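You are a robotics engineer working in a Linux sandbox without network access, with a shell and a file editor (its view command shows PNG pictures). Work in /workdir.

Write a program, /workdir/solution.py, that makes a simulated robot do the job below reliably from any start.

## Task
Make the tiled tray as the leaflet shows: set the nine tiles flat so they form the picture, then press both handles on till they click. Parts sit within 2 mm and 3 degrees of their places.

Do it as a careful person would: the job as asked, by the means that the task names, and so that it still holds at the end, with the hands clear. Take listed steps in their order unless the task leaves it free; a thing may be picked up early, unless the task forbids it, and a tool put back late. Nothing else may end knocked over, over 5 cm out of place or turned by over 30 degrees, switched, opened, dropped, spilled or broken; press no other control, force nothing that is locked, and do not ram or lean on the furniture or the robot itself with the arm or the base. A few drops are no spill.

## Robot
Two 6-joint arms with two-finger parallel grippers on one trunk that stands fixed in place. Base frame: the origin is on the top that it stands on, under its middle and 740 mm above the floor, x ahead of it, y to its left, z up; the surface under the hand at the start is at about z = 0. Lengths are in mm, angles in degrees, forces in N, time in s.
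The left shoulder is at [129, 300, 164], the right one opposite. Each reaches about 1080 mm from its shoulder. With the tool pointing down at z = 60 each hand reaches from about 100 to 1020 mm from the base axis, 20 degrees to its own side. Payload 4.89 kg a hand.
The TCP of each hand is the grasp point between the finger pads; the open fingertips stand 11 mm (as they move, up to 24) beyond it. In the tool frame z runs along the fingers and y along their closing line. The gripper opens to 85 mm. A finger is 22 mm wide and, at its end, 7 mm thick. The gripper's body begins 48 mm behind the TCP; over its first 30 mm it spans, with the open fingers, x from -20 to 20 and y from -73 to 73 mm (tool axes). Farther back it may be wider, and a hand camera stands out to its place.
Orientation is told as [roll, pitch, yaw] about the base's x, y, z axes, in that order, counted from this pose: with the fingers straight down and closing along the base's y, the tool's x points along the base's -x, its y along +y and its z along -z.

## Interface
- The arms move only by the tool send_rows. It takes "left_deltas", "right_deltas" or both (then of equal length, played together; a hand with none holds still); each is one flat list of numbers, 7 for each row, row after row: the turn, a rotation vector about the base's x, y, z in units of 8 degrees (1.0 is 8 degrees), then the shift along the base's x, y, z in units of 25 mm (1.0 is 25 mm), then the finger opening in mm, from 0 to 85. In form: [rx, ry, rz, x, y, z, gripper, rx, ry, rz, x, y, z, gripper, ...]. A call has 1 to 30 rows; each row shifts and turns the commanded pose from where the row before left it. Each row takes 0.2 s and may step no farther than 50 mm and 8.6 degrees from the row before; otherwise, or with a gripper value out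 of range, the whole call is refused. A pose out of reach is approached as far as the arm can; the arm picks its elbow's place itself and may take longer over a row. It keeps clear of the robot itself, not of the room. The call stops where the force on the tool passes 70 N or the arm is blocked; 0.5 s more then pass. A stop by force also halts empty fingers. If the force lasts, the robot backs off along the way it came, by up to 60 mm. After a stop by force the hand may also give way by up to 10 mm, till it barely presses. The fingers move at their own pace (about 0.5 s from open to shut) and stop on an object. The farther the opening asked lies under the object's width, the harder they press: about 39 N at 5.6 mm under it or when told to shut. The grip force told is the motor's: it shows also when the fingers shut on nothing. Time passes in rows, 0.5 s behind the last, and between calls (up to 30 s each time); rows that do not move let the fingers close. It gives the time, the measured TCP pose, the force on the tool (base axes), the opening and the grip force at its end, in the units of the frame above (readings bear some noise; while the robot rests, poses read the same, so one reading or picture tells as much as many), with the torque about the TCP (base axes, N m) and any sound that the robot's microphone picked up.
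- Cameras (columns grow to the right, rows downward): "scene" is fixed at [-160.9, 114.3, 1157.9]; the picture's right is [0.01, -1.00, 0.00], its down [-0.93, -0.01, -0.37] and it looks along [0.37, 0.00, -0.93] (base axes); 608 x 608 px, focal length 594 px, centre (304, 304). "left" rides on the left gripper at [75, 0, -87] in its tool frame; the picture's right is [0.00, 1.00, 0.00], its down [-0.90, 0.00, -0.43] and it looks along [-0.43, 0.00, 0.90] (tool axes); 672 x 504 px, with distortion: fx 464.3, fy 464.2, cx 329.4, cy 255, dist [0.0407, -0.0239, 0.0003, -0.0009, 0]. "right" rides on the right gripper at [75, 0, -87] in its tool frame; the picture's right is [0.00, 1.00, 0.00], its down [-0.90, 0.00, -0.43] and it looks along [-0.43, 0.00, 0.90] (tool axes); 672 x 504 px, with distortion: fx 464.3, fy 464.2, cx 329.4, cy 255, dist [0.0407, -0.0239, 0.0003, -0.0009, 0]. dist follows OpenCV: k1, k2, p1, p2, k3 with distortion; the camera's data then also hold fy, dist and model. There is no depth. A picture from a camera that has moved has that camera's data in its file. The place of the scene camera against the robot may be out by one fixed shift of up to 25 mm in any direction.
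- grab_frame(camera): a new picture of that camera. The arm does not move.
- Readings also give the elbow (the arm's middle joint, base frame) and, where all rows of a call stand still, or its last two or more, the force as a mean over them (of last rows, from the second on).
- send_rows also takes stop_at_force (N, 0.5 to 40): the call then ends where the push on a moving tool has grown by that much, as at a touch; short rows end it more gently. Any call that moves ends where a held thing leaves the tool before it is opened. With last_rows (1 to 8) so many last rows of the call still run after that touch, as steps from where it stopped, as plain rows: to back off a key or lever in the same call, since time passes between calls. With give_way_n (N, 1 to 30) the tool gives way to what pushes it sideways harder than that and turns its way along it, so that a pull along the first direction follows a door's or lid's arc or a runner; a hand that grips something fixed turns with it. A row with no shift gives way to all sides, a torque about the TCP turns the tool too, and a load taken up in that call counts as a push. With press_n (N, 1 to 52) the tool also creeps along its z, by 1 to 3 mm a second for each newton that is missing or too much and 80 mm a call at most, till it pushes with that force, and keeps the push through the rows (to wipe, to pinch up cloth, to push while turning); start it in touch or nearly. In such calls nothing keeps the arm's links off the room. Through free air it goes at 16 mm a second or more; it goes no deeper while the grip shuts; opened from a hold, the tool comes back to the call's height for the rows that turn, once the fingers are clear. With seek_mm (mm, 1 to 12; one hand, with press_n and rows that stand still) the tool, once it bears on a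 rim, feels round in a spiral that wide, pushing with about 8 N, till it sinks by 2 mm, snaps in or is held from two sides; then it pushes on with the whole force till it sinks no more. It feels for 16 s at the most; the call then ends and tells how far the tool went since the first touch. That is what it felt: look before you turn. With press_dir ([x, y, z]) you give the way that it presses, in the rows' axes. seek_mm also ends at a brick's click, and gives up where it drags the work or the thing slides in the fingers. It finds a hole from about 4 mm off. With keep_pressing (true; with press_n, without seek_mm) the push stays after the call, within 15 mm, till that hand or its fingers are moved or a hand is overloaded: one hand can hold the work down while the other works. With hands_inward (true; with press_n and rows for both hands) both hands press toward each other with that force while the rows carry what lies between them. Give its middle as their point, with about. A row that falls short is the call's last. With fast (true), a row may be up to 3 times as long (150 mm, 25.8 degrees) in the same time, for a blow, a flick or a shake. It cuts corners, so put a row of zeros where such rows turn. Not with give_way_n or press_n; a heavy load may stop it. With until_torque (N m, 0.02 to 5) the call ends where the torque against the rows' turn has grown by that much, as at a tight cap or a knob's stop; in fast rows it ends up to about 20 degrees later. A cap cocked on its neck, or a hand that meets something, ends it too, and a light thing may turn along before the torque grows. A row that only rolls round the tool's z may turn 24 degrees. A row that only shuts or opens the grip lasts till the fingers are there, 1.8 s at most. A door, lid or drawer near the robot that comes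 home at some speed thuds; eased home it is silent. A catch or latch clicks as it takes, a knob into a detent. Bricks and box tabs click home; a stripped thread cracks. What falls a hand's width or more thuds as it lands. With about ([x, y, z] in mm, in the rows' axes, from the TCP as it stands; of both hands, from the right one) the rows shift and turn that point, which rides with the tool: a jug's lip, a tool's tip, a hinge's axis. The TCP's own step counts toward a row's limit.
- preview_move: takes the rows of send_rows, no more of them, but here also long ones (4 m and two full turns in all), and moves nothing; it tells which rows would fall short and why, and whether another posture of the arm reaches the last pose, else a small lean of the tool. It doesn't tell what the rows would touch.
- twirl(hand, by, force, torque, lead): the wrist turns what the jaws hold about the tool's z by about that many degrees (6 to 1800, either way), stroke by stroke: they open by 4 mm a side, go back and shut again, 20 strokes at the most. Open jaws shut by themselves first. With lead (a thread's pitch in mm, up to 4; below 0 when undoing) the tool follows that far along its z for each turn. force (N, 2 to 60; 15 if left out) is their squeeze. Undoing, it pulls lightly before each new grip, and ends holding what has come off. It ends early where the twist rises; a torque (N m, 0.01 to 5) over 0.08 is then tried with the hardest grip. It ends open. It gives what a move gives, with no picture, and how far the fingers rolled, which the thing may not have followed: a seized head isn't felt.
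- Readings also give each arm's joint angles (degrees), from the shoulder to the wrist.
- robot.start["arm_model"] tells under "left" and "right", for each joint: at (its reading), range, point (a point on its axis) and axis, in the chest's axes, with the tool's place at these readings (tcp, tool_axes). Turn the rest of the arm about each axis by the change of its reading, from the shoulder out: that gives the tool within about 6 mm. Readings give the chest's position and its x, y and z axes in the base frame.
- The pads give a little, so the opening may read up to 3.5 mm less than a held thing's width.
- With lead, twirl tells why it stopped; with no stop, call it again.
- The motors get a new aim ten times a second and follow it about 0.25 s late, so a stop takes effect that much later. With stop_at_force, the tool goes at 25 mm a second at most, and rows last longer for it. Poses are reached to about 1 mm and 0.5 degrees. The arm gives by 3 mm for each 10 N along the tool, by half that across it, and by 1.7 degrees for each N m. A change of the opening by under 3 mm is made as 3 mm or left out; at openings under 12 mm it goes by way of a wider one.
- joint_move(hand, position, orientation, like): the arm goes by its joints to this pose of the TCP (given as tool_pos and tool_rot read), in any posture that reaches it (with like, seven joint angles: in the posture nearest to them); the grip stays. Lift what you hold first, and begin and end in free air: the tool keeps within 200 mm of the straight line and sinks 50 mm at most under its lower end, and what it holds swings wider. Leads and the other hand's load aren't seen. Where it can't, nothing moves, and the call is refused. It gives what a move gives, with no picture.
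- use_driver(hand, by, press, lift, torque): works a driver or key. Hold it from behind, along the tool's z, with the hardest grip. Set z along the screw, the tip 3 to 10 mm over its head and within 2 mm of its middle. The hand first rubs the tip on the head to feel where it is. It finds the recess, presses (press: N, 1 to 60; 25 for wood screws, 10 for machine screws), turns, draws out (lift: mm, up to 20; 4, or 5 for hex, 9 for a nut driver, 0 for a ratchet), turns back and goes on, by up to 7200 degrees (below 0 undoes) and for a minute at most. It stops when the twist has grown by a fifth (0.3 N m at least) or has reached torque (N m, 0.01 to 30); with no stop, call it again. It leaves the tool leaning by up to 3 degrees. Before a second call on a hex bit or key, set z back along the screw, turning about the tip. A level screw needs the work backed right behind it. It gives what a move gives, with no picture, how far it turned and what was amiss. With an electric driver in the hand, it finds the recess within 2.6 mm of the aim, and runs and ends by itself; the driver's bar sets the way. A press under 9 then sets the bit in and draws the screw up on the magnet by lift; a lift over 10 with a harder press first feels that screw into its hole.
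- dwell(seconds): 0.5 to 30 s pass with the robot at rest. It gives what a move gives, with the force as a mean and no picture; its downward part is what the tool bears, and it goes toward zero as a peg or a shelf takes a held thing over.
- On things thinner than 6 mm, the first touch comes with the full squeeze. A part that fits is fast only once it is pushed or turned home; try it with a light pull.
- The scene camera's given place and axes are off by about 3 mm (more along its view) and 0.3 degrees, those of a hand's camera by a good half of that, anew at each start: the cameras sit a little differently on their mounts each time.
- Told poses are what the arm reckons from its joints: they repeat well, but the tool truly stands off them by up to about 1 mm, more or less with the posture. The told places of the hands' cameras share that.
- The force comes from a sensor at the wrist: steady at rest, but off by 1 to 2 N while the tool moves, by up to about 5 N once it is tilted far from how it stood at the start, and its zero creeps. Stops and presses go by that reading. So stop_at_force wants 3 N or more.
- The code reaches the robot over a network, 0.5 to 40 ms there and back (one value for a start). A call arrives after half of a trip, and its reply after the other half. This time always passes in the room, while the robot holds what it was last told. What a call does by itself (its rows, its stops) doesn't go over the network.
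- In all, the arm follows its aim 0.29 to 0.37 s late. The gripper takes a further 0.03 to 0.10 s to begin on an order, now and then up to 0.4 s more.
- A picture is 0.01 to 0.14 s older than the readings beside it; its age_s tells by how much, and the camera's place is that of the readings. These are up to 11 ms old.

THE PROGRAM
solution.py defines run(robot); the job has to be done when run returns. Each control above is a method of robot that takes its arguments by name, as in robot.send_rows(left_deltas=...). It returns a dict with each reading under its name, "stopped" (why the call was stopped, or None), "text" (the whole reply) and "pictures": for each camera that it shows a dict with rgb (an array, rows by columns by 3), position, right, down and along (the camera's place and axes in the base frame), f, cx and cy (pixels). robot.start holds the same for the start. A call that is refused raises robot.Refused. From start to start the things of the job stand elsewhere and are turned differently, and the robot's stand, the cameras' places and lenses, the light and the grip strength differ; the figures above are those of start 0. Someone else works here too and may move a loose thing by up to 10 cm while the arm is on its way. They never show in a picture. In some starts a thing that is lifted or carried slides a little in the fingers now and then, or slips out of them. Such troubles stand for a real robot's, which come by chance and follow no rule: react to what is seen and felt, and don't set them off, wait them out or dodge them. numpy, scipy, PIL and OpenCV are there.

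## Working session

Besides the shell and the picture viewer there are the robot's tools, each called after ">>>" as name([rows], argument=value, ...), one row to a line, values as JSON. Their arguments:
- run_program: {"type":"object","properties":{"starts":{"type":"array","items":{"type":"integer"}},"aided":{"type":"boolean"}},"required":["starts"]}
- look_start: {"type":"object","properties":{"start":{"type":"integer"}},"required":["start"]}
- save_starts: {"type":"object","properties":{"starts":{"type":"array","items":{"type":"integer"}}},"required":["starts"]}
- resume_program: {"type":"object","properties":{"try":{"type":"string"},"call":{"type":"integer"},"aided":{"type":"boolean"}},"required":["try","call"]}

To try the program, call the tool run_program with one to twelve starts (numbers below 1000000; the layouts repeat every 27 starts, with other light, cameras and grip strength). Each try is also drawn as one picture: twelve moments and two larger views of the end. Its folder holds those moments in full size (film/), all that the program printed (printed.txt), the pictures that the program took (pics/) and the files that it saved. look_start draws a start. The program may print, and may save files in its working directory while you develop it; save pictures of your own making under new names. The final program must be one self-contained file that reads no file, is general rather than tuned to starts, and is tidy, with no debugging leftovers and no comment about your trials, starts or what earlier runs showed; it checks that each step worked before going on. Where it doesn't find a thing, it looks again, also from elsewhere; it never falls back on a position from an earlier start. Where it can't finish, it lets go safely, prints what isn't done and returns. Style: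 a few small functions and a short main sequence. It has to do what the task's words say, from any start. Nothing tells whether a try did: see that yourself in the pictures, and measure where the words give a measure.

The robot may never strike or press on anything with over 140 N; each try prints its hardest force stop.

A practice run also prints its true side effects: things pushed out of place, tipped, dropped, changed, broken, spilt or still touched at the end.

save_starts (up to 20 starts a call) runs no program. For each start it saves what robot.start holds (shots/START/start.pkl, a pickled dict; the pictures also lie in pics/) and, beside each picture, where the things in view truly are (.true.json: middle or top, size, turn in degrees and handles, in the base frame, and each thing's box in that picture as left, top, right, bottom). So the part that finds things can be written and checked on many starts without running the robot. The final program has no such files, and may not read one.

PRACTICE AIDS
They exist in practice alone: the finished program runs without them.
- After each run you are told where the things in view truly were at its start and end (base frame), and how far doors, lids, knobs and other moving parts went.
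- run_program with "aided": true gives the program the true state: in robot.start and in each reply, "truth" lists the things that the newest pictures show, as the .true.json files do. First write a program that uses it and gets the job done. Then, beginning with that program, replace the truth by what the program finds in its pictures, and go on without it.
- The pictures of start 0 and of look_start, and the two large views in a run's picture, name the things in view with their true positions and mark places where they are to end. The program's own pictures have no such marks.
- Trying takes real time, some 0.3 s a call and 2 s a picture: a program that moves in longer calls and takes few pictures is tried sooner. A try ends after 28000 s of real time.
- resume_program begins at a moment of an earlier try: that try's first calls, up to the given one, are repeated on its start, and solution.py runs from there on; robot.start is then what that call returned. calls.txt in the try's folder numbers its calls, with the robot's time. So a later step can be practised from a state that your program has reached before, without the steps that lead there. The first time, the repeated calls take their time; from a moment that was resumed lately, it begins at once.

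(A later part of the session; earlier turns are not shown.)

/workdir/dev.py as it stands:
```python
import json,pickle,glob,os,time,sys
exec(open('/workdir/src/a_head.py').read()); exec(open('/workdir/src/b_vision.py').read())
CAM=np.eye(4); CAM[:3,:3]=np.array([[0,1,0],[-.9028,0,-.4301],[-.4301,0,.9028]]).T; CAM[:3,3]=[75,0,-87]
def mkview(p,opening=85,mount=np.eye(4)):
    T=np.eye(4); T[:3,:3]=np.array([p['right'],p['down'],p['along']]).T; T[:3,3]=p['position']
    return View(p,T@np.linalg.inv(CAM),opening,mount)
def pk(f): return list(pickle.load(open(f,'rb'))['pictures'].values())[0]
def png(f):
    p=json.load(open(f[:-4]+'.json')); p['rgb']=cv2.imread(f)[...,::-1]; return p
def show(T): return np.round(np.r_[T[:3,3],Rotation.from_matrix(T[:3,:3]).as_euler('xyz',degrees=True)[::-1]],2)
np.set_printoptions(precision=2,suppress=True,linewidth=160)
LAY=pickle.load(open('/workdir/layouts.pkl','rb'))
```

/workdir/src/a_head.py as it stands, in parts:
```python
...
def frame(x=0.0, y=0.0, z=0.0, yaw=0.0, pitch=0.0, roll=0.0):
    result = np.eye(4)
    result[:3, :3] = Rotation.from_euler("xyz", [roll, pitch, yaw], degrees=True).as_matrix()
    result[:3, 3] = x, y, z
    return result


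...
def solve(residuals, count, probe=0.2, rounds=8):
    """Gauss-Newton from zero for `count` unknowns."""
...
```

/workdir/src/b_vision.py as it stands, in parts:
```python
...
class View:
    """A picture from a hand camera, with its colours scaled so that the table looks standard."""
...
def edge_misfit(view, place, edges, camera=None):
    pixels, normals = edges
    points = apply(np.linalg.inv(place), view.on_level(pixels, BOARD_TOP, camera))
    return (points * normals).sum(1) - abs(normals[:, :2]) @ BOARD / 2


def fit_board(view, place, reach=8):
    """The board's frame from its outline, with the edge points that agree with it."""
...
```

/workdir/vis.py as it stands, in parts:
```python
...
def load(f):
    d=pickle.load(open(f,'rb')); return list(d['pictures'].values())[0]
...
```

```bash
cd /workdir; cat >> dev.py <<'E'
def looks(run):
    fs=sorted(f for f in glob.glob(run+'/pics/*.png') if not os.path.basename(f).startswith('000'))
    fs.sort(key=lambda f:int(os.path.basename(f).split('_')[0]))
    ms=[pickle.load(open(f,'rb')) for f in sorted(glob.glob(run+'/look*.pkl'))]
    return {m['n']:(f,m) for f,m in zip(fs,ms)}
def lview(L,n,mount=None):
    f,m=L[n]
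    return View(png(f),m['tool'],m['gap'],mount if mount is not None else m['mounting'] if m['mounting'] is not None else np.eye(4))
def sheet(L,ns,cols=3,scale=1,mask=False,out='pics/a.png'):
    ims=[]
    for n in ns:
        im=cv2.imread(L[n][0])
        if mask:
            v=lview(L,n); e=cv2.Canny(np.uint8(v.open*255),50,100)>0; im[e]=(0,0,255)
        im=cv2.resize(im,None,fx=scale,fy=scale,interpolation=cv2.INTER_AREA)
        cv2.putText(im,str(n),(5,20),0,.7,(255,255,255),2); ims.append(im)
    while len(ims)%cols: ims.append(ims[0]*0)
    cv2.imwrite(out,np.vstack([np.hstack(ims[i:i+cols]) for i in range(0,len(ims),cols)]))
E
cat > t2.py <<'E'
exec(open('dev.py').read())
L=looks('runs/009_start0')
for n in list(range(9,15))+list(range(33,39)):
    v=lview(L,n,np.eye(4)); a,e=fit_board(v,frame(341,-23,0,180),12); r=edge_misfit(v,a,e)
    print(n,show(L[n][1]['tool']),show(a),len(r),[ (round(float(r[(e[1]==k).all(1)].mean()),2),round(float(r[(e[1]==k).all(1)].std()),2)) for k in np.unique(e[1],axis=0)], show(np.linalg.inv(L[n][1]['tool'])@v.told)[:3])
sheet(L,[16,17,19,20,25,28,31,39,40],3,.8,True)
E
python3 t2.py
```

```text
9 [361.4 -43.  203.6 137.  -24.8 179.9] [339.68 -20.82   0.   178.76   0.     0.  ] 213 [(-1.06, 0.24), (-1.07, 0.24), (-0.5, 0.19)] [ 75.7    1.49 -86.85]
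10 [ 359.5    0.   194.1 -127.7  -25.2  179.8] [336.69 -21.52   0.   179.02   0.     0.  ] 212 [(-1.22, 0.13), (-0.98, 0.03), (-0.49, 0.08)] [ 73.82   0.3  -87.72]
11 [ 342.3  -38.5  116.9  -83.1    0.1 -179.6] [333.78 -24.46   0.   178.66   0.     0.  ] 112 [(-0.37, 0.34), (-0.92, 0.28)] [ 73.72  -0.94 -87.22]
12 [336.9 -18.6 116.6 137.8  -4.7 179.8] [337.1  -19.78   0.   178.58   0.     0.  ] 114 [(-0.24, 0.32), (-1.39, 0.06), (-0.88, 0.39)] [ 75.51   1.44 -87.1 ]
13 [355.8 -24.7 116.3  -3.1  -0.4 180. ] [340.39 -25.91   0.   178.82   0.     0.  ] 108 [(-0.53, 0.25), (-0.0, 0.09)] [ 75.85  -1.37 -87.37]
14 [ 320.2  -41.9  193.9   42.1  -25.  -179.9] [338.34 -23.83   0.   179.21   0.     0.  ] 188 [(-0.46, 0.18), (-1.11, 0.22), (-1.05, 0.28)] [ 76.24  -1.02 -86.37]
33 [ 360.1   -5.   202.6 -141.2  -24.9  180. ] [339.51 -23.09   0.   179.05   0.     0.  ] 258 [(-0.1, 0.08), (-0.1, 0.03), (-0.1, 0.03), (-0.07, 0.03)] [ 74.41  -1.   -87.07]
34 [318.   -3.  193.1 -46.  -25.3 179.8] [336.97 -23.2    0.   179.05   0.     0.  ] 258 [(-0.07, 0.06), (-0.07, 0.04), (-0.07, 0.05), (-0.1, 0.03)] [ 75.68  -0.53 -86.67]
35 [ 352.2  -22.4  116.7   -0.8    0.2 -179.9] [336.96 -24.27   0.   179.04   0.     0.  ] 145 [(-0.1, 0.08), (-0.11, 0.07), (-0.0, 0.08)] [ 76.11   0.28 -86.77]
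36 [ 333.6  -26.3  116.  -141.    -4.9 -179.9] [338.73 -23.41   0.   179.11   0.     0.  ] 188 [(0.12, 0.03), (0.01, 0.05), (0.01, 0.1), (0.18, 0.04)] [ 74.63  -0.79 -87.14]
37 [ 340.8   -7.2  116.5   78.8   -0.3 -179.8] [338.19 -25.7    0.   179.18   0.     0.  ] 137 [(0.17, 0.06), (0.0, 0.1), (0.55, 0.22)] [ 75.13   1.02 -86.81]
38 [353.8 -46.7 194.  124.1 -24.8 179.5] [339.07 -25.6    0.   179.04   0.     0.  ] 253 [(-0.18, 0.1), (-0.15, 0.03), (-0.17, 0.03), (-0.11, 0.04)] [ 73.99   0.76 -86.99]
```

View /workdir/pics/a.png

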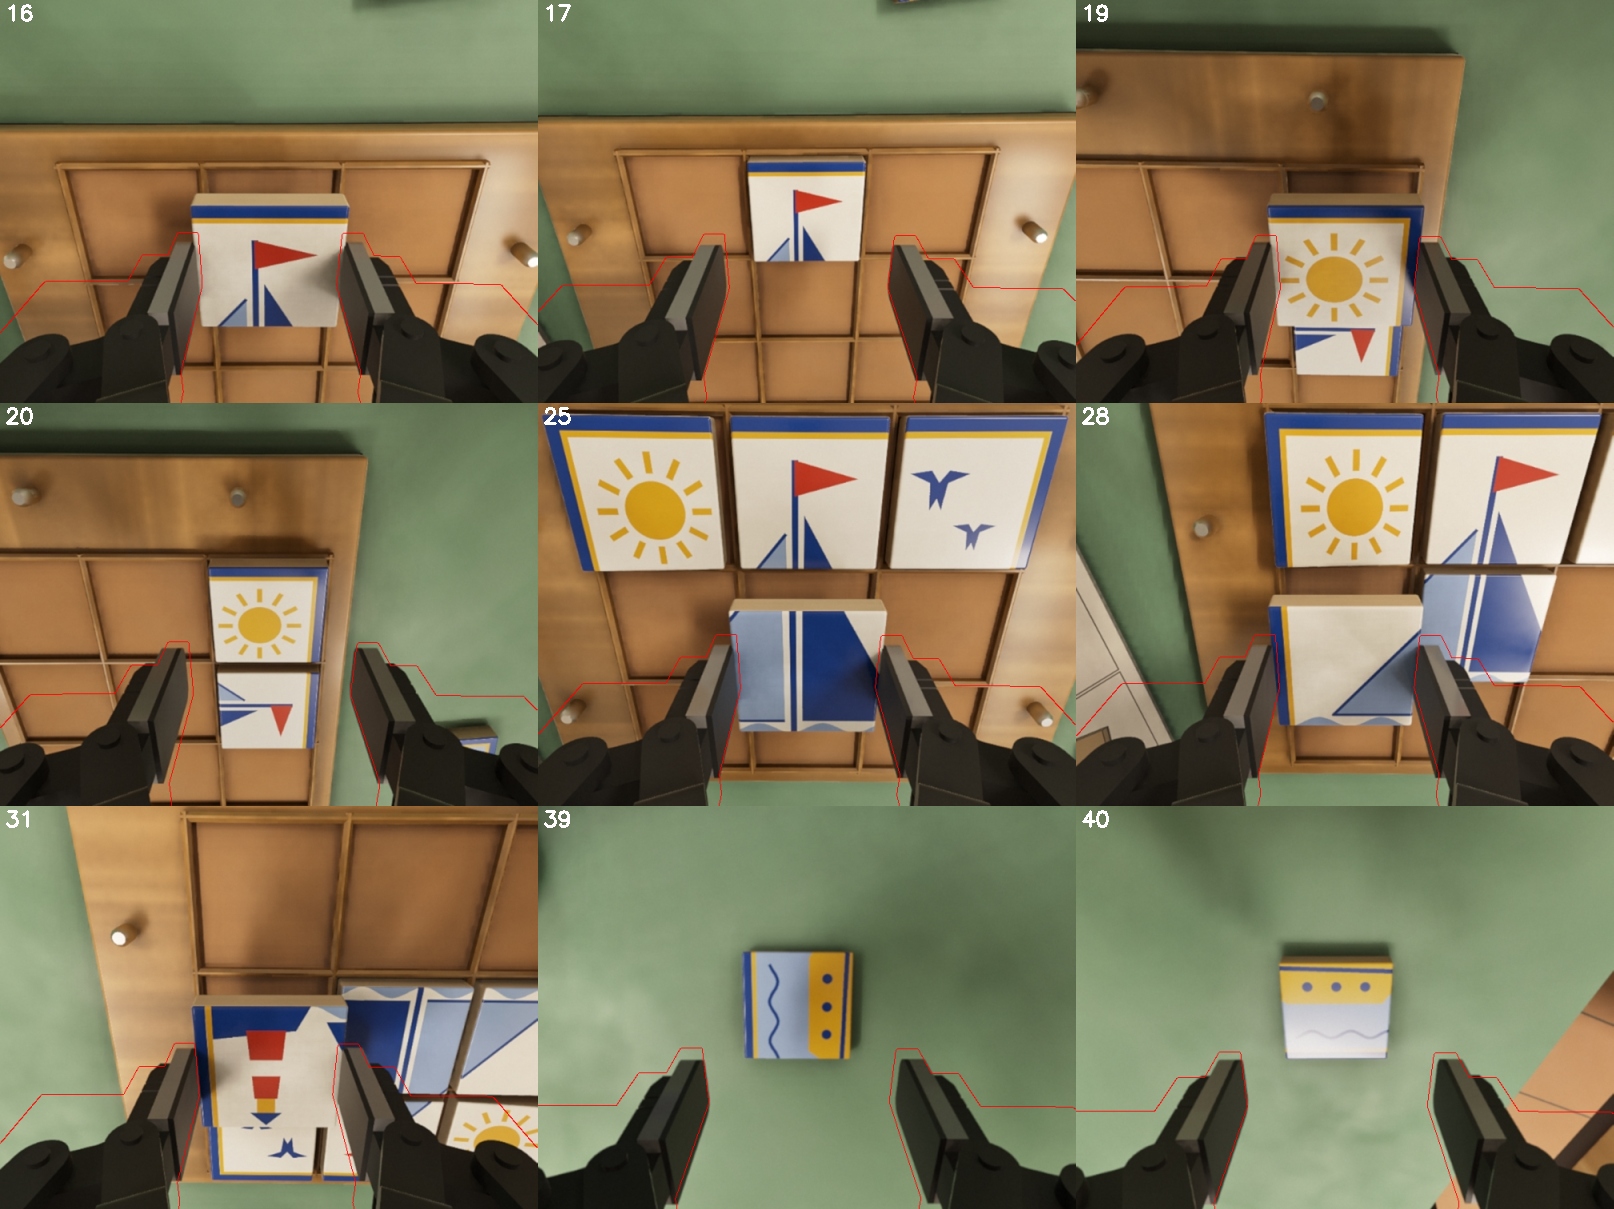

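```bash
cd /workdir; cat > t3.py <<'E'
exec(open('dev.py').read())
L=looks('runs/009_start0')
for rng in [range(9,15),range(33,39)]:
    shots=[]
    for n in rng:
        v=lview(L,n,np.eye(4)); a,e=fit_board(v,frame(341,-23,0,180),12); a,e=fit_board(v,a,6)
        tool=L[n][1]['tool']; shots.append((v,e,tool))
        d=v.told@np.linalg.inv(CAM); print(n,(d-tool)[:3,3],Rotation.from_matrix(d[:3,:3]@tool[:3,:3].T).as_rotvec(degrees=True),Rotation.from_matrix(tool[:3,:3].T@d[:3,:3]).as_rotvec(degrees=True))
    for mode in ['tool','mixed','told']:
        def cam(v,tool):
            c=tool@CAM
            if mode=='mixed': c[:3,:3]=v.told[:3,:3]
            return v.told if mode=='told' else c
        def misfit(x,sp=False):
            m,b=frame(*x[:3],*x[3:6]/8),frame(338+x[6],-23+x[7],0,179+x[8]/2)
            er=[edge_misfit(v,b,e,cam(v,t)@m)-x[9] for v,e,t in shots]
            if sp: return er
            return np.concatenate(er+[.4*x[:6],4*x[9:]])
        x=solve(misfit,10,rounds=20); print(mode,x,misfit(x).std())
        if mode=='tool':
            for (v,e,t),r in zip(shots,misfit(x,True)): print('   ',[(round(float(r[(e[1]==k).all(1)].mean()),2)) for k in np.unique(e[1],axis=0)])
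E
python3 t3.py
```

```text
9 [0.78 1.33 0.27] [-0.13 -0.13  0.07] [ 0.04 -0.19 -0.06]
10 [0.81 1.13 0.15] [-0.08 -0.12  0.07] [ 0.16 -0.01  0.  ]
11 [0.79 1.19 0.07] [-0.12 -0.09  0.09] [ 0.07  0.13 -0.09]
12 [0.78 1.26 0.32] [-0.09 -0.11  0.01] [-0.   -0.14 -0.01]
13 [0.98 1.02 0.31] [-0.14 -0.04  0.07] [-0.13  0.05 -0.07]
14 [ 0.44  1.39 -0.01] [-0.16 -0.05  0.  ] [-0.13 -0.07 -0.07]
tool [-1.73  0.34 -3.84 -0.26 -0.68 -0.41 -1.45 -0.45 -0.12  0.08] 0.15314616611785417
    [-0.19, 0.16, 0.16]
    [0.16, -0.18, 0.06]
    [-0.03, -0.07]
    [-0.1, 0.17, -0.03]
    [0.03, -0.11]
    [0.21, -0.03, -0.05]
mixed [-1.69  0.99 -4.17 -1.46 -0.84  0.78 -0.95 -1.16  0.32  0.18] 0.1818838574665824
told [-1.75  0.8  -3.67 -1.98 -0.54  0.43 -0.38  0.34  0.45  0.04] 0.1264462795401226
33 [ 1.19 -0.45 -0.17] [-0.03 -0.07  0.06] [ 0.09 -0.04 -0.03]
34 [ 1.07 -0.43 -0.09] [-0.11 -0.1   0.08] [ 0.03  0.15 -0.07]
35 [ 1.27 -0.45 -0.38] [-0.04 -0.11  0.07] [-0.04  0.11 -0.07]
36 [ 0.87 -0.57  0.07] [-0.13 -0.06  0.02] [ 0.14  0.04 -0.01]
37 [ 1.21 -0.29 -0.03] [-0.13 -0.02  0.12] [-0.05 -0.12 -0.12]
38 [ 1.2  -0.5  -0.38] [-0.1  -0.01  0.11] [ 0.09 -0.09 -0.07]
tool [-0.41 -0.33 -0.16 -0.65  0.41  1.69 -1.27 -0.47  0.12 -0.02] 0.1425968167655492
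    [0.11, -0.07, 0.11, 0.01]
    [-0.09, 0.08, -0.08, 0.08]
    [-0.04, -0.02, 0.05]
    [-0.26, -0.16, -0.15, 0.01]
    [0.21, -0.2, 0.23]
    [0.24, -0.0, 0.07, -0.05]
mixed [-0.3  -0.54 -0.35 -0.16  0.28  1.33 -0.87 -0.95  0.17  0.06] 0.22035331270405897
told [-0.3   0.04 -0.4  -0.79  0.34  2.12  0.17 -1.22  0.33  0.  ] 0.2221946599653801
```

```bash
cd /workdir && cat build.sh && cat src/a_head.py && cat src/b_vision.py
```

```text
cd /workdir
cat src/a_head.py src/b_vision.py src/c_arm.py src/d_cell.py src/e_job.py > solution.py
if [ "$1" != final ]; then cat src/z_debug.py >> solution.py; fi
python3 -c "exec(open('solution.py').read())"
"""Make the tiled tray: set the nine picture tiles into the board, then press on both handles.

Lengths are in mm and angles in degrees.  Things have 4 x 4 frames in the robot's base frame.
A hand pose is [x, y, z, yaw, pitch]: the fingers' closing line always stays level.
"""
import itertools

import cv2
import numpy as np
from scipy.spatial.transform import Rotation

# The parts.  A tile's frame is the middle of its face, with x to the picture's right.  The
# board's is the middle of its underside, with x along it.  A handle's lies midway between its
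# feet, with x along the bar and z up the posts.
TILE, TILE_HEIGHT, PITCH = 50.0, 10.0, 54.5
BOARD, BOARD_TOP, RIB_TOP = np.array([244.0, 188.0]), 14.0, 18.0
PEG_X, PEG_TOP = 107.0, 24.0
POST_X, POST_RADIUS, BAR, HANDLE_HEIGHT = 42.0, 9.0, np.array([108.0, 14.0, 13.0]), 42.0

# Column and row of each tile, in the order of the leaflet's steps.
CELLS = {"flag": (0, 1), "sun": (-1, 1), "swallow": (1, 1),
         "mainsail": (0, 0), "foresail": (-1, 0), "lighthouse": (1, 0),
         "hull": (0, -1), "sardine": (-1, -1), "wave": (1, -1)}

TABLE_COLOUR = np.array([112.0, 138.0, 106.0])


# ---------------------------------------------------------------- frames and fitting

def frame(x=0.0, y=0.0, z=0.0, yaw=0.0, pitch=0.0, roll=0.0):
    result = np.eye(4)
    result[:3, :3] = Rotation.from_euler("xyz", [roll, pitch, yaw], degrees=True).as_matrix()
    result[:3, 3] = x, y, z
    return result


def apply(place, points):
    return np.asarray(points, float) @ place[:3, :3].T + place[:3, 3]


def wrap(angle):
    return (angle + 180) % 360 - 180


def yaw_of(place):
    return np.degrees(np.arctan2(place[1, 0], place[0, 0]))


def tilt_of(place):
    return np.degrees(np.arccos(np.clip(place[2, 2], -1, 1)))


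def apart(a, b):
    """Level distance between two frames."""
    return np.linalg.norm(a[:2, 3] - b[:2, 3])


def corners(low, high):
    return np.array(list(itertools.product(*zip(low, high))), float)


def grid(xs, ys, z=0.0):
    x, y = np.meshgrid(xs, ys)
    return np.stack([x, y, np.full(x.shape, z)], -1)


def nudged(place, step):
    """A frame shifted and turned about its own origin: x, y, z, yaw, pitch, roll in base axes."""
    result = frame(0, 0, 0, *step[3:]) @ place
    result[:3, 3] = place[:3, 3] + step[:3]
    return result


FLAT, FREE = [0, 1, 3], [0, 1, 2, 3, 4, 5]


def solve(residuals, count, probe=0.2, rounds=8):
    """Gauss-Newton from zero for `count` unknowns."""
    x = np.zeros(count)
    for _ in range(rounds):
        slopes = np.stack([residuals(x + d) - residuals(x - d) for d in np.eye(count) * probe], 1)
        step = np.linalg.lstsq(slopes / (2 * probe), -residuals(x), rcond=1e-4)[0]
        x += np.clip(step, -5, 5)
        if np.abs(step).max() < probe / 8:
            break
    return x


def refine(place, residuals, axes, probe=0.2):
    """The frame near `place`, moved only along `axes`, with the least squared residuals."""
    spread = np.eye(6)[axes]
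    return nudged(place, solve(lambda x: residuals(nudged(place, x @ spread)), len(axes), probe) @ spread)


def blur(image, sigma):
    return cv2.GaussianBlur(image, (0, 0), sigma)


def fill_hull(image, pixels, value):
    points = np.round(np.clip(pixels, -9000, 9000) * 16).astype(np.int32)
    cv2.fillConvexPoly(image, cv2.convexHull(points), value, shift=4)


# ---------------------------------------------------------------- pictures

def tip_length(opening):
    """How far the fingertips stand beyond the TCP."""
    return np.interp(opening, [0, 18, 35, 50, 60, 70, 85], [23.8, 24.0, 22.9, 20.8, 18.8, 16.3, 11.0])


def finger_boxes(opening):
    """One finger as boxes in the tool frame, each as its low and its high corner."""
    tip, pad = tip_length(opening), opening / 2
    return [((-11, pad, tip - 40), (11, pad + 7, tip)),
            ((-11, pad, tip - 40), (11, pad + 15, tip - 14)),
            ((-19, pad, tip - 70), (19, pad + 30, tip - 38))]


class View:
    """A picture from a hand camera, with its colours scaled so that the table looks standard."""

    def __init__(self, picture, tool, opening, mounting):
        self.told = np.eye(4)
        axes = np.array([picture["right"], picture["down"], picture["along"]]).T
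        self.told[:3, :3] = Rotation.from_matrix(axes).as_matrix()
        self.told[:3, 3] = picture["position"]
        self.camera = self.told @ mounting
        self.focal = np.array([picture["f"], picture.get("fy", picture["f"])])
        self.centre = np.array([picture["cx"], picture["cy"]])
        self.dist = np.array(picture.get("dist", np.zeros(5)), float)
        self.rgb = picture["rgb"].astype(np.float32)
        red, green, blue = cv2.split(blur(self.rgb, 1))
        table = (green > 1.04 * red) & (green > 1.1 * blue) & (green > 50)
        if table.mean() > 0.01:
            self.rgb *= TABLE_COLOUR / np.median(self.rgb[table], 0)
        red, green, blue = cv2.split(blur(self.rgb, 0.8))
        self.green = np.float32((red < 0.93 * green) & (blue < 0.91 * green) & (green > 35))
        self.wood = np.float32((red > 1.08 * green) & (green > 1.12 * blue) & (green > 35))
        self.blue = np.clip((blue - np.maximum(red, green)) / (blue + 15) / 0.16 - 0.6, 0, 1)
        self.open = np.ones_like(self.green)
        for box, side in itertools.product(finger_boxes(opening), (1, -1)):
            self.hide(apply(tool, corners(*box) * [1, side, 1]))

    def project(self, points):
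        local = (points - self.camera[:3, 3]) @ self.camera[:3, :3]
        flat = np.clip(local[..., :2] / np.maximum(local[..., 2:], 1), -1.3, 1.3)
        x, y = flat[..., 0], flat[..., 1]
        k1, k2, p1, p2, k3 = self.dist
        r = x * x + y * y
        gain = 1 + r * (k1 + r * (k2 + r * k3))
        bent = [x * gain + 2 * p1 * x * y + p2 * (r + 2 * x * x), y * gain + 2 * p2 * x * y + p1 * (r + 2 * y * y)]
        return np.stack(bent, -1) * self.focal + self.centre

    def on_level(self, pixels, z, camera=None):
        """Where the rays through these pixels meet the height z."""
        camera = self.camera if camera is None else camera
        flat = (np.reshape(pixels, (-1, 1, 2)) - self.centre) / self.focal
        flat = cv2.undistortPoints(flat, np.eye(3), self.dist)[:, 0]
        rays = np.c_[flat, np.ones(len(flat))] @ camera[:3, :3].T
        return camera[:3, 3] + rays * ((z - camera[2, 3]) / np.minimum(rays[:, 2], -0.05))[:, None]

    def sample(self, image, points):
        """The image's values at a grid of points in space; zero outside the picture."""
        return cv2.remap(image, np.float32(self.project(points)), None, cv2.INTER_LINEAR)

    def hide(self, points):
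        """Mark what a convex body covers in the picture as not seen."""
        fill_hull(self.open, self.project(points), 0)

    def pixel_size(self, place):
        return np.linalg.norm(place[:3, 3] - self.camera[:3, 3]) / self.focal[0]


# The table as a map: rows run along y, columns along x.
MAP_STEP, MAP_ORIGIN = 2.0, np.array([-200.0, -900.0])
MAP_POINTS = grid(np.arange(MAP_ORIGIN[0], 860, MAP_STEP), np.arange(MAP_ORIGIN[1], 900, MAP_STEP))


def on_map(points):
    return (np.asarray(points)[..., :2] - MAP_ORIGIN) / MAP_STEP


# ---------------------------------------------------------------- finding tiles

ART_SCALE, ART_HALF = 8, 85


def draw_picture():
    """The leaflet's picture over the whole board, x to the right and y downward from its middle."""
    white, sky, navy, yellow, red = (220, 212, 198), (160, 175, 198), (42, 66, 135), (220, 175, 40), (200, 62, 40)
    art = np.full((2 * ART_HALF * ART_SCALE,) * 2 + (3,), white, np.uint8)

    def shape(colour, points):
        pixels = (np.reshape(points, (-1, 2)) + ART_HALF) * ART_SCALE - 0.5
        cv2.fillPoly(art, [np.round(pixels * 16).astype(np.int32)], colour, shift=4)

    def stroke(colour, width, points):
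        points = np.reshape(points, (-1, 2))
        along = np.gradient(points, axis=0)
        side = along[:, ::-1] * [1, -1] / np.linalg.norm(along, axis=1)[:, None] * width / 2
        shape(colour, np.r_[points + side, (points - side)[::-1]])

    def disc(colour, x, y, radius):
        turn = np.linspace(0, 2 * np.pi, 40)
        shape(colour, np.c_[x + radius * np.cos(turn), y + radius * np.sin(turn)])

    def wave(start, end, y, height, period, crest):
        x = np.linspace(start, end, 200)
        return np.c_[x, y - height * np.cos(2 * np.pi * (x - crest) / period)]

    shape(sky, np.r_[wave(-80, 80, 22.9, 2.3, 23.6, 6.2), [(80, 80), (-80, 80)]])
    disc(yellow, -50.8, -50.8, 9.6)
    for turn in np.radians(np.arange(0, 360, 30)):
        stroke(yellow, 1.9, np.outer([12.2, 18.5], [np.cos(turn), np.sin(turn)]) - 50.8)
    shape(sky, [-8, -42.7, -58.7, 19.4, -8, 19.4])
    stroke(navy, 1.1, [-8, -42.7, -58.7, 19.4])
    stroke(navy, 1.1, [-58.7, 19.4, -8, 19.4])
    shape(navy, [-1.5, -49.1, 36.1, 19.3, -1.5, 19.3])
    stroke(navy, 1.9, [-4.7, -66.9, -4.7, 27])
    shape(red, [-4.7, -66.7, 16, -61.3, -4.7, -55.7])
    bird = np.array([(0, 0), (3, -4), (9.7, -3), (3, 0), (2, 8.8), (0, 4.8)])
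    for x, y, size in (42.7, -59.7, 1), (57.2, -43.2, 0.76):
        shape(navy, np.r_[bird, bird[::-1] * [-1, 1]] * size + [x, y])
    shape(navy, [40.6, 27, 45.9, 16.3, 75, 12.9, 75, 27])
    for colour, top, bottom, narrow, wide in ((navy, -23.2, -17.6, 0, 5.7), (yellow, -17.6, -11.1, 3.2, 3.2),
                                              (red, -11.1, -1.7, 3.9, 4.8), (red, 5.1, 16.4, 5.4, 6.5)):
        shape(colour, [55.5 - narrow, top, 55.5 + narrow, top, 55.5 + wide, bottom, 55.5 - wide, bottom])
    shape(yellow, [-51.3, 27, 37.2, 27, 21, 48.8, -23.8, 48.8])
    stroke(navy, 1.9, [-45.8, 31.5, 32.8, 33.7])
    for x in -12.9, 0, 12.9:
        disc(navy, x, 40.8, 2.2)
    fish = np.array([(-67.6, 0), (-64.5, 2.5), (-60, 4.2), (-55, 4.6), (-48, 3.5), (-38.5, 0.6), (-32.8, 4.6), (-35.2, 0)])
    shape(navy, np.r_[fish, fish[::-1] * [1, -1]] + [0, 57.1])
    disc(white, -63.5, 56.8, 1.2)
    stroke(white, 0.9, [-57.4, 58.1, -41, 57.6])
    stroke(white, 0.9, [-60, 54.2, -58.9, 57.1, -60, 60])
    for start, y in (36, 45.7), (27, 55.5), (-19.5, 65.2):
        stroke(navy, 1.3, wave(start, 71.9, y, 2, 18.6, 44.3))
    for colour, inner in (yellow, 73.3), (navy, 75.2):
        edge = round((ART_HALF - inner) * ART_SCALE)
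        art[:edge] = art[-edge:] = art[:, :edge] = art[:, -edge:] = colour
    return blur(art.astype(np.float32), 1.5)


PICTURE = draw_picture()


def tile_face(name, points, art=PICTURE):
    """The colours of a tile's face at a grid of points in its own frame."""
    pixels = ((points[..., :2] + np.array(CELLS[name]) * PITCH) * [1, -1] + ART_HALF) * ART_SCALE - 0.5
    return cv2.remap(art, np.float32(pixels), None, cv2.INTER_LINEAR)


def fit_tile(view, name, place, axes):
    """Lay the tile's face over the picture.  Gives its frame and a score of up to 1."""
    steps = np.arange(-24, 24.1, 0.5)
    points = grid(steps, steps)
    u, v = points[::2, ::2, 0].ravel() / 25, points[::2, ::2, 1].ravel() / 25
    face = blur(tile_face(name, points), max(0.3, 1.6 * view.pixel_size(place)))
    for sigma, free in (4, FLAT), (1.2, axes):
        seen = blur(view.sample(view.open, apply(place, points)), sigma)[::2, ::2].ravel() > 0.99
        if seen.mean() < 0.6:
            return place, 0.0
        model = blur(face, sigma)[::2, ::2].reshape(-1, 3)[seen]
        light = np.c_[np.ones_like(u), u, v, u * u, u * v, v * v][seen]
        shading = np.linalg.qr(light)[0]
        bases = [np.linalg.qr(np.c_[light, light[:, :3] * model[:, [c]]])[0] for c in range(3)]

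        def colours(at):
            return blur(view.sample(view.rgb, apply(at, points)), sigma)[::2, ::2].reshape(-1, 3)[seen]

        def misfit(at):
            return np.concatenate([c - basis @ (basis.T @ c) for c, basis in zip(colours(at).T, bases)])

        place = refine(place, misfit, free)
    a, b = (c - shading @ (shading.T @ c) for c in (colours(place), model))
    return place, float((a * b).sum() / (np.linalg.norm(a) * np.linalg.norm(b) + 1e-6))


def unit_rows(patches):
    patches = (patches - patches.mean(1, keepdims=True)).reshape(len(patches), -1)
    return patches / (np.linalg.norm(patches, axis=1, keepdims=True) + 1e-6)


DISC = np.array([(x, y) for x in range(-11, 12) for y in range(-11, 12) if x * x + y * y <= 130])
TURNS = np.arange(0, 360, 7.5)


def turned_faces():
    """Every tile's face in every turn, sampled on a disc of map cells."""
    art, disc = blur(PICTURE, 1.5 * ART_SCALE), np.c_[DISC * MAP_STEP, np.zeros(len(DISC))]
    points = np.array([apply(frame(yaw=-turn), disc) for turn in TURNS])
    return {name: unit_rows(tile_face(name, points, art)) for name in CELLS}


FACES = turned_faces()


def find_tiles(view, names, z=TILE_HEIGHT, axes=FLAT):
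    """The named tiles that the view shows face up at about the height z: {name: (frame, score)}."""
    level = MAP_POINTS + [0, 0, z]
    colours = blur(view.sample(view.rgb, level), 0.6)
    solid = cv2.blur(view.sample(view.open * (1 - view.green), level), (19, 19)) > 0.93
    solid &= cv2.blur(view.sample(view.wood, level), (19, 19)) < 0.6
    solid &= (cv2.blur(colours[..., 2], (19, 19)) > 60) & (level[..., 0] < 640)
    rows, columns = np.nonzero(solid[12:-12, 12:-12])
    best = {}
    for i in range(0, len(rows), 4000):
        r, c = rows[i:i + 4000] + 12, columns[i:i + 4000] + 12
        patches = unit_rows(colours[r[:, None] + DISC[:, 1], c[:, None] + DISC[:, 0]])
        for name in names:
            match = patches @ FACES[name].T
            k, turn = np.unravel_index(match.argmax(), match.shape)
            if match[k, turn] > 0.6:
                best.setdefault(name, []).append((match[k, turn], *level[r[k], c[k]], TURNS[turn]))
    found = {}
    for name, guesses in best.items():
        fits = [fit_tile(view, name, frame(*guess[1:]), axes) for guess in sorted(guesses)[-3:]]
        found[name] = max(fits, key=lambda fit: fit[1])
    return {name: fit for name, fit in found.items() if fit[1] > TILE_SCORE}


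TILE_SCORE = 0.88


# ---------------------------------------------------------------- finding the board

def board_edges(view, place, reach):
    """Points of the board's top edge against the table: their pixels, and their edges' normals."""
    eye = apply(np.linalg.inv(place), view.camera[:3, 3])
    redness = view.rgb[..., 0] - view.rgb[..., 1]
    offsets = np.arange(-reach - 2, reach + 2.01, 0.2)
    pixels, normals = [np.zeros((0, 2))], [np.zeros((0, 3))]
    for normal in np.array([(1, 0, 0), (-1, 0, 0), (0, 1, 0), (0, -1, 0)]):
        along = normal[[1, 0, 2]]
        depth, length = abs(normal[:2]) @ BOARD / 2, abs(along[:2]) @ BOARD / 2
        if eye @ normal > depth - 3:
            continue
        line = np.arange(-length + 6, length - 5, 1.0)[:, None] * along + normal * depth + [0, 0, BOARD_TOP]
        points = apply(place, line[:, None] + offsets[:, None] * normal)
        drop = -np.gradient(blur(view.sample(redness, points), 3), axis=1)
        green, wood, seen = (view.sample(mask, points) for mask in (view.green, view.wood, view.open))
        for i in range(0, len(line), 3):
            k = 10 + drop[i, 10:-10].argmax()
            near = slice(k - 10, k + 11)
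            if green[i, k + 10] > 0.5 and wood[i, k - 10] > 0.5 and seen[i, near].min() > 0.99:
                weights = np.maximum(drop[i, near] - drop[i, k] / 3, 1e-9)
                pixels.append(view.project(weights @ points[i, near] / weights.sum())[None])
                normals.append(normal[None])
    return np.concatenate(pixels), np.concatenate(normals)


def edge_misfit(view, place, edges, camera=None):
    pixels, normals = edges
    points = apply(np.linalg.inv(place), view.on_level(pixels, BOARD_TOP, camera))
    return (points * normals).sum(1) - abs(normals[:, :2]) @ BOARD / 2


def fit_board(view, place, reach=8):
    """The board's frame from its outline, with the edge points that agree with it."""
    for reach, tolerance in (reach, 3), (3, 1.5):
        edges = board_edges(view, place, reach)
        if len(edges[0]) < 12:
            break
        errors, start = np.zeros(len(edges[0])), place
        for _ in range(3):
            weights = 1 / np.sqrt(1 + (errors / (tolerance / 3)) ** 2)
            place = refine(place, lambda at: np.r_[weights * edge_misfit(view, at, edges),
                                                   0.2 * (at - start)[:2, 3]], FLAT)
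            errors = edge_misfit(view, place, edges)
        edges = tuple(part[abs(errors) < tolerance] for part in edges)
    return place, edges


def find_board(wood, green):
    """Where the maps show a wooden rectangle of the board's size with table all round it."""
    wood, green = (cv2.resize(np.float32(mask), None, fx=0.5, fy=0.5, interpolation=cv2.INTER_AREA)
                   for mask in (wood, green))
    points, best = grid(np.arange(-180, 181, 2 * MAP_STEP), np.arange(-180, 181, 2 * MAP_STEP)), (0, None)
    for yaw in range(-180, 0, 3):
        outside = (abs(apply(frame(yaw=-yaw), points)[..., :2]) - BOARD / 2).max(-1)
        rim, ring = np.float32((outside < 0) & (outside > -12)), np.float32((outside > 0) & (outside < 16))
        score = (cv2.filter2D(wood, -1, rim / rim.sum()) + cv2.filter2D(green, -1, ring / ring.sum())) / 2
        row, column = np.unravel_index(score.argmax(), score.shape)
        if score[row, column] > best[0]:
            best = score[row, column], frame(*MAP_POINTS[2 * row, 2 * column] + [1, 1, 0], yaw)
    return best[1] if best[0] > 0.7 else None


def pocket(board, name):
    """The frame of a tile that is seated in its pocket."""
    return board @ frame(*np.array(CELLS[name]) * PITCH, BOARD_TOP + TILE_HEIGHT)


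def tile_body(place):
    return apply(place, corners((-TILE / 2, -TILE / 2, -TILE_HEIGHT), (TILE / 2, TILE / 2, 0)))


# ---------------------------------------------------------------- finding handles

def handle_parts():
    """The handle as convex bodies: its bar, and each post with its taper."""
    turn = np.linspace(0, 2 * np.pi, 24, endpoint=False)
    under = HANDLE_HEIGHT - BAR[2]
    inner = corners([*(1.5 - BAR[:2] / 2), under + 1.5], [*(BAR[:2] / 2 - 1.5), HANDLE_HEIGHT - 1.5])
    rounding = corners((-1, -1, -1), (1, 1, 1)) * 0.87
    bar = (inner[:, None] + np.r_[rounding, 1.5 * np.eye(3), -1.5 * np.eye(3)]).reshape(-1, 3)
    post = np.concatenate([np.c_[radius * np.cos(turn), radius * np.sin(turn), np.full(24, z)]
                           for radius, z in ((POST_RADIUS, 0), (POST_RADIUS, 13.5), (6, under))])
    return [bar, post + [POST_X, 0, 0], post - [POST_X, 0, 0]]


HANDLE_PARTS = handle_parts()

# How a handle can rest on the table, about the middle of its outline.
RESTS = {"standing": frame(),
         "lying": frame(0, 0, 8.45, roll=94) @ frame(z=-HANDLE_HEIGHT / 2),
         "upside down": frame(z=HANDLE_HEIGHT, roll=180)}


def rest_of(place):
    return min(RESTS, key=lambda rest: abs(RESTS[rest][2, 2] - place[2, 2]))


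def handle_body(place):
    return apply(place, np.concatenate(HANDLE_PARTS))


def fit_handle(view, place, axes, widths=(4.0, 1.2, 0.5)):
    """Lay the handle's outline over the blue in the picture.  Gives its frame and a score of up to 1."""
    size = view.pixel_size(place)
    for width in widths:
        pixels, sigma = view.project(handle_body(place)), max(width / size, 1)
        low = np.maximum(pixels.min(0) - 4 * sigma - 4, 0).astype(int)
        high = np.minimum(pixels.max(0) + 4 * sigma + 4, view.blue.shape[::-1]).astype(int)
        if (high - low).min() < 10:
            return place, 0.0
        window = slice(low[1], high[1]), slice(low[0], high[0])

        def outline(at):
            fine = np.zeros((high - low)[::-1] * 3, np.uint8)
            for part in HANDLE_PARTS:
                fill_hull(fine, (view.project(apply(at, part)) - low) * 3 + 1, 255)
            return np.float32(cv2.resize(fine, tuple(high - low), interpolation=cv2.INTER_AREA)) / 255

        zone = view.open[window] * (blur(outline(place), sigma + 1) > 0.002)
        blue = cv2.morphologyEx(view.blue[window], cv2.MORPH_CLOSE, np.ones((3, 3)))
        skip = int(sigma)
        place = refine(place, lambda at: blur((outline(at) - blue) * zone, sigma)[::skip, ::skip].ravel(),
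                       axes, probe=width / 2)
    model = outline(place)
    whole = (model * zone).sum() > 0.5 * model.sum() > 0
    return place, float(whole * (np.minimum(model, blue) * zone).sum() / ((np.maximum(model, blue) * zone).sum() + 1))


HANDLE_SCORE = 0.8


def find_handles(view):
    """The handles that the view shows whole and resting on the table: [(frame, score)]."""
    level = MAP_POINTS + [0, 0, 15]
    blue = np.uint8(view.sample(view.blue * view.open, level) > 0.5)
    found = []
    for contour in cv2.findContours(blue, cv2.RETR_EXTERNAL, cv2.CHAIN_APPROX_NONE)[0]:
        centre, size, angle = cv2.minAreaRect(contour)
        if not (85 < max(size) * MAP_STEP < 170 and 8 < min(size) * MAP_STEP < 75):
            continue
        x, y = np.array(centre) * MAP_STEP + MAP_ORIGIN
        yaw = angle + (90 if size[1] > size[0] else 0)
        fits = [fit_handle(view, frame(x, y, 0, yaw + turn) @ RESTS[rest], FLAT)
                for rest, turn in (("standing", 0), ("lying", 0), ("lying", 180), ("upside down", 0))]
        found.append(max(fits, key=lambda fit: fit[1]))
    return [fit for fit in found if fit[1] > HANDLE_SCORE]
```

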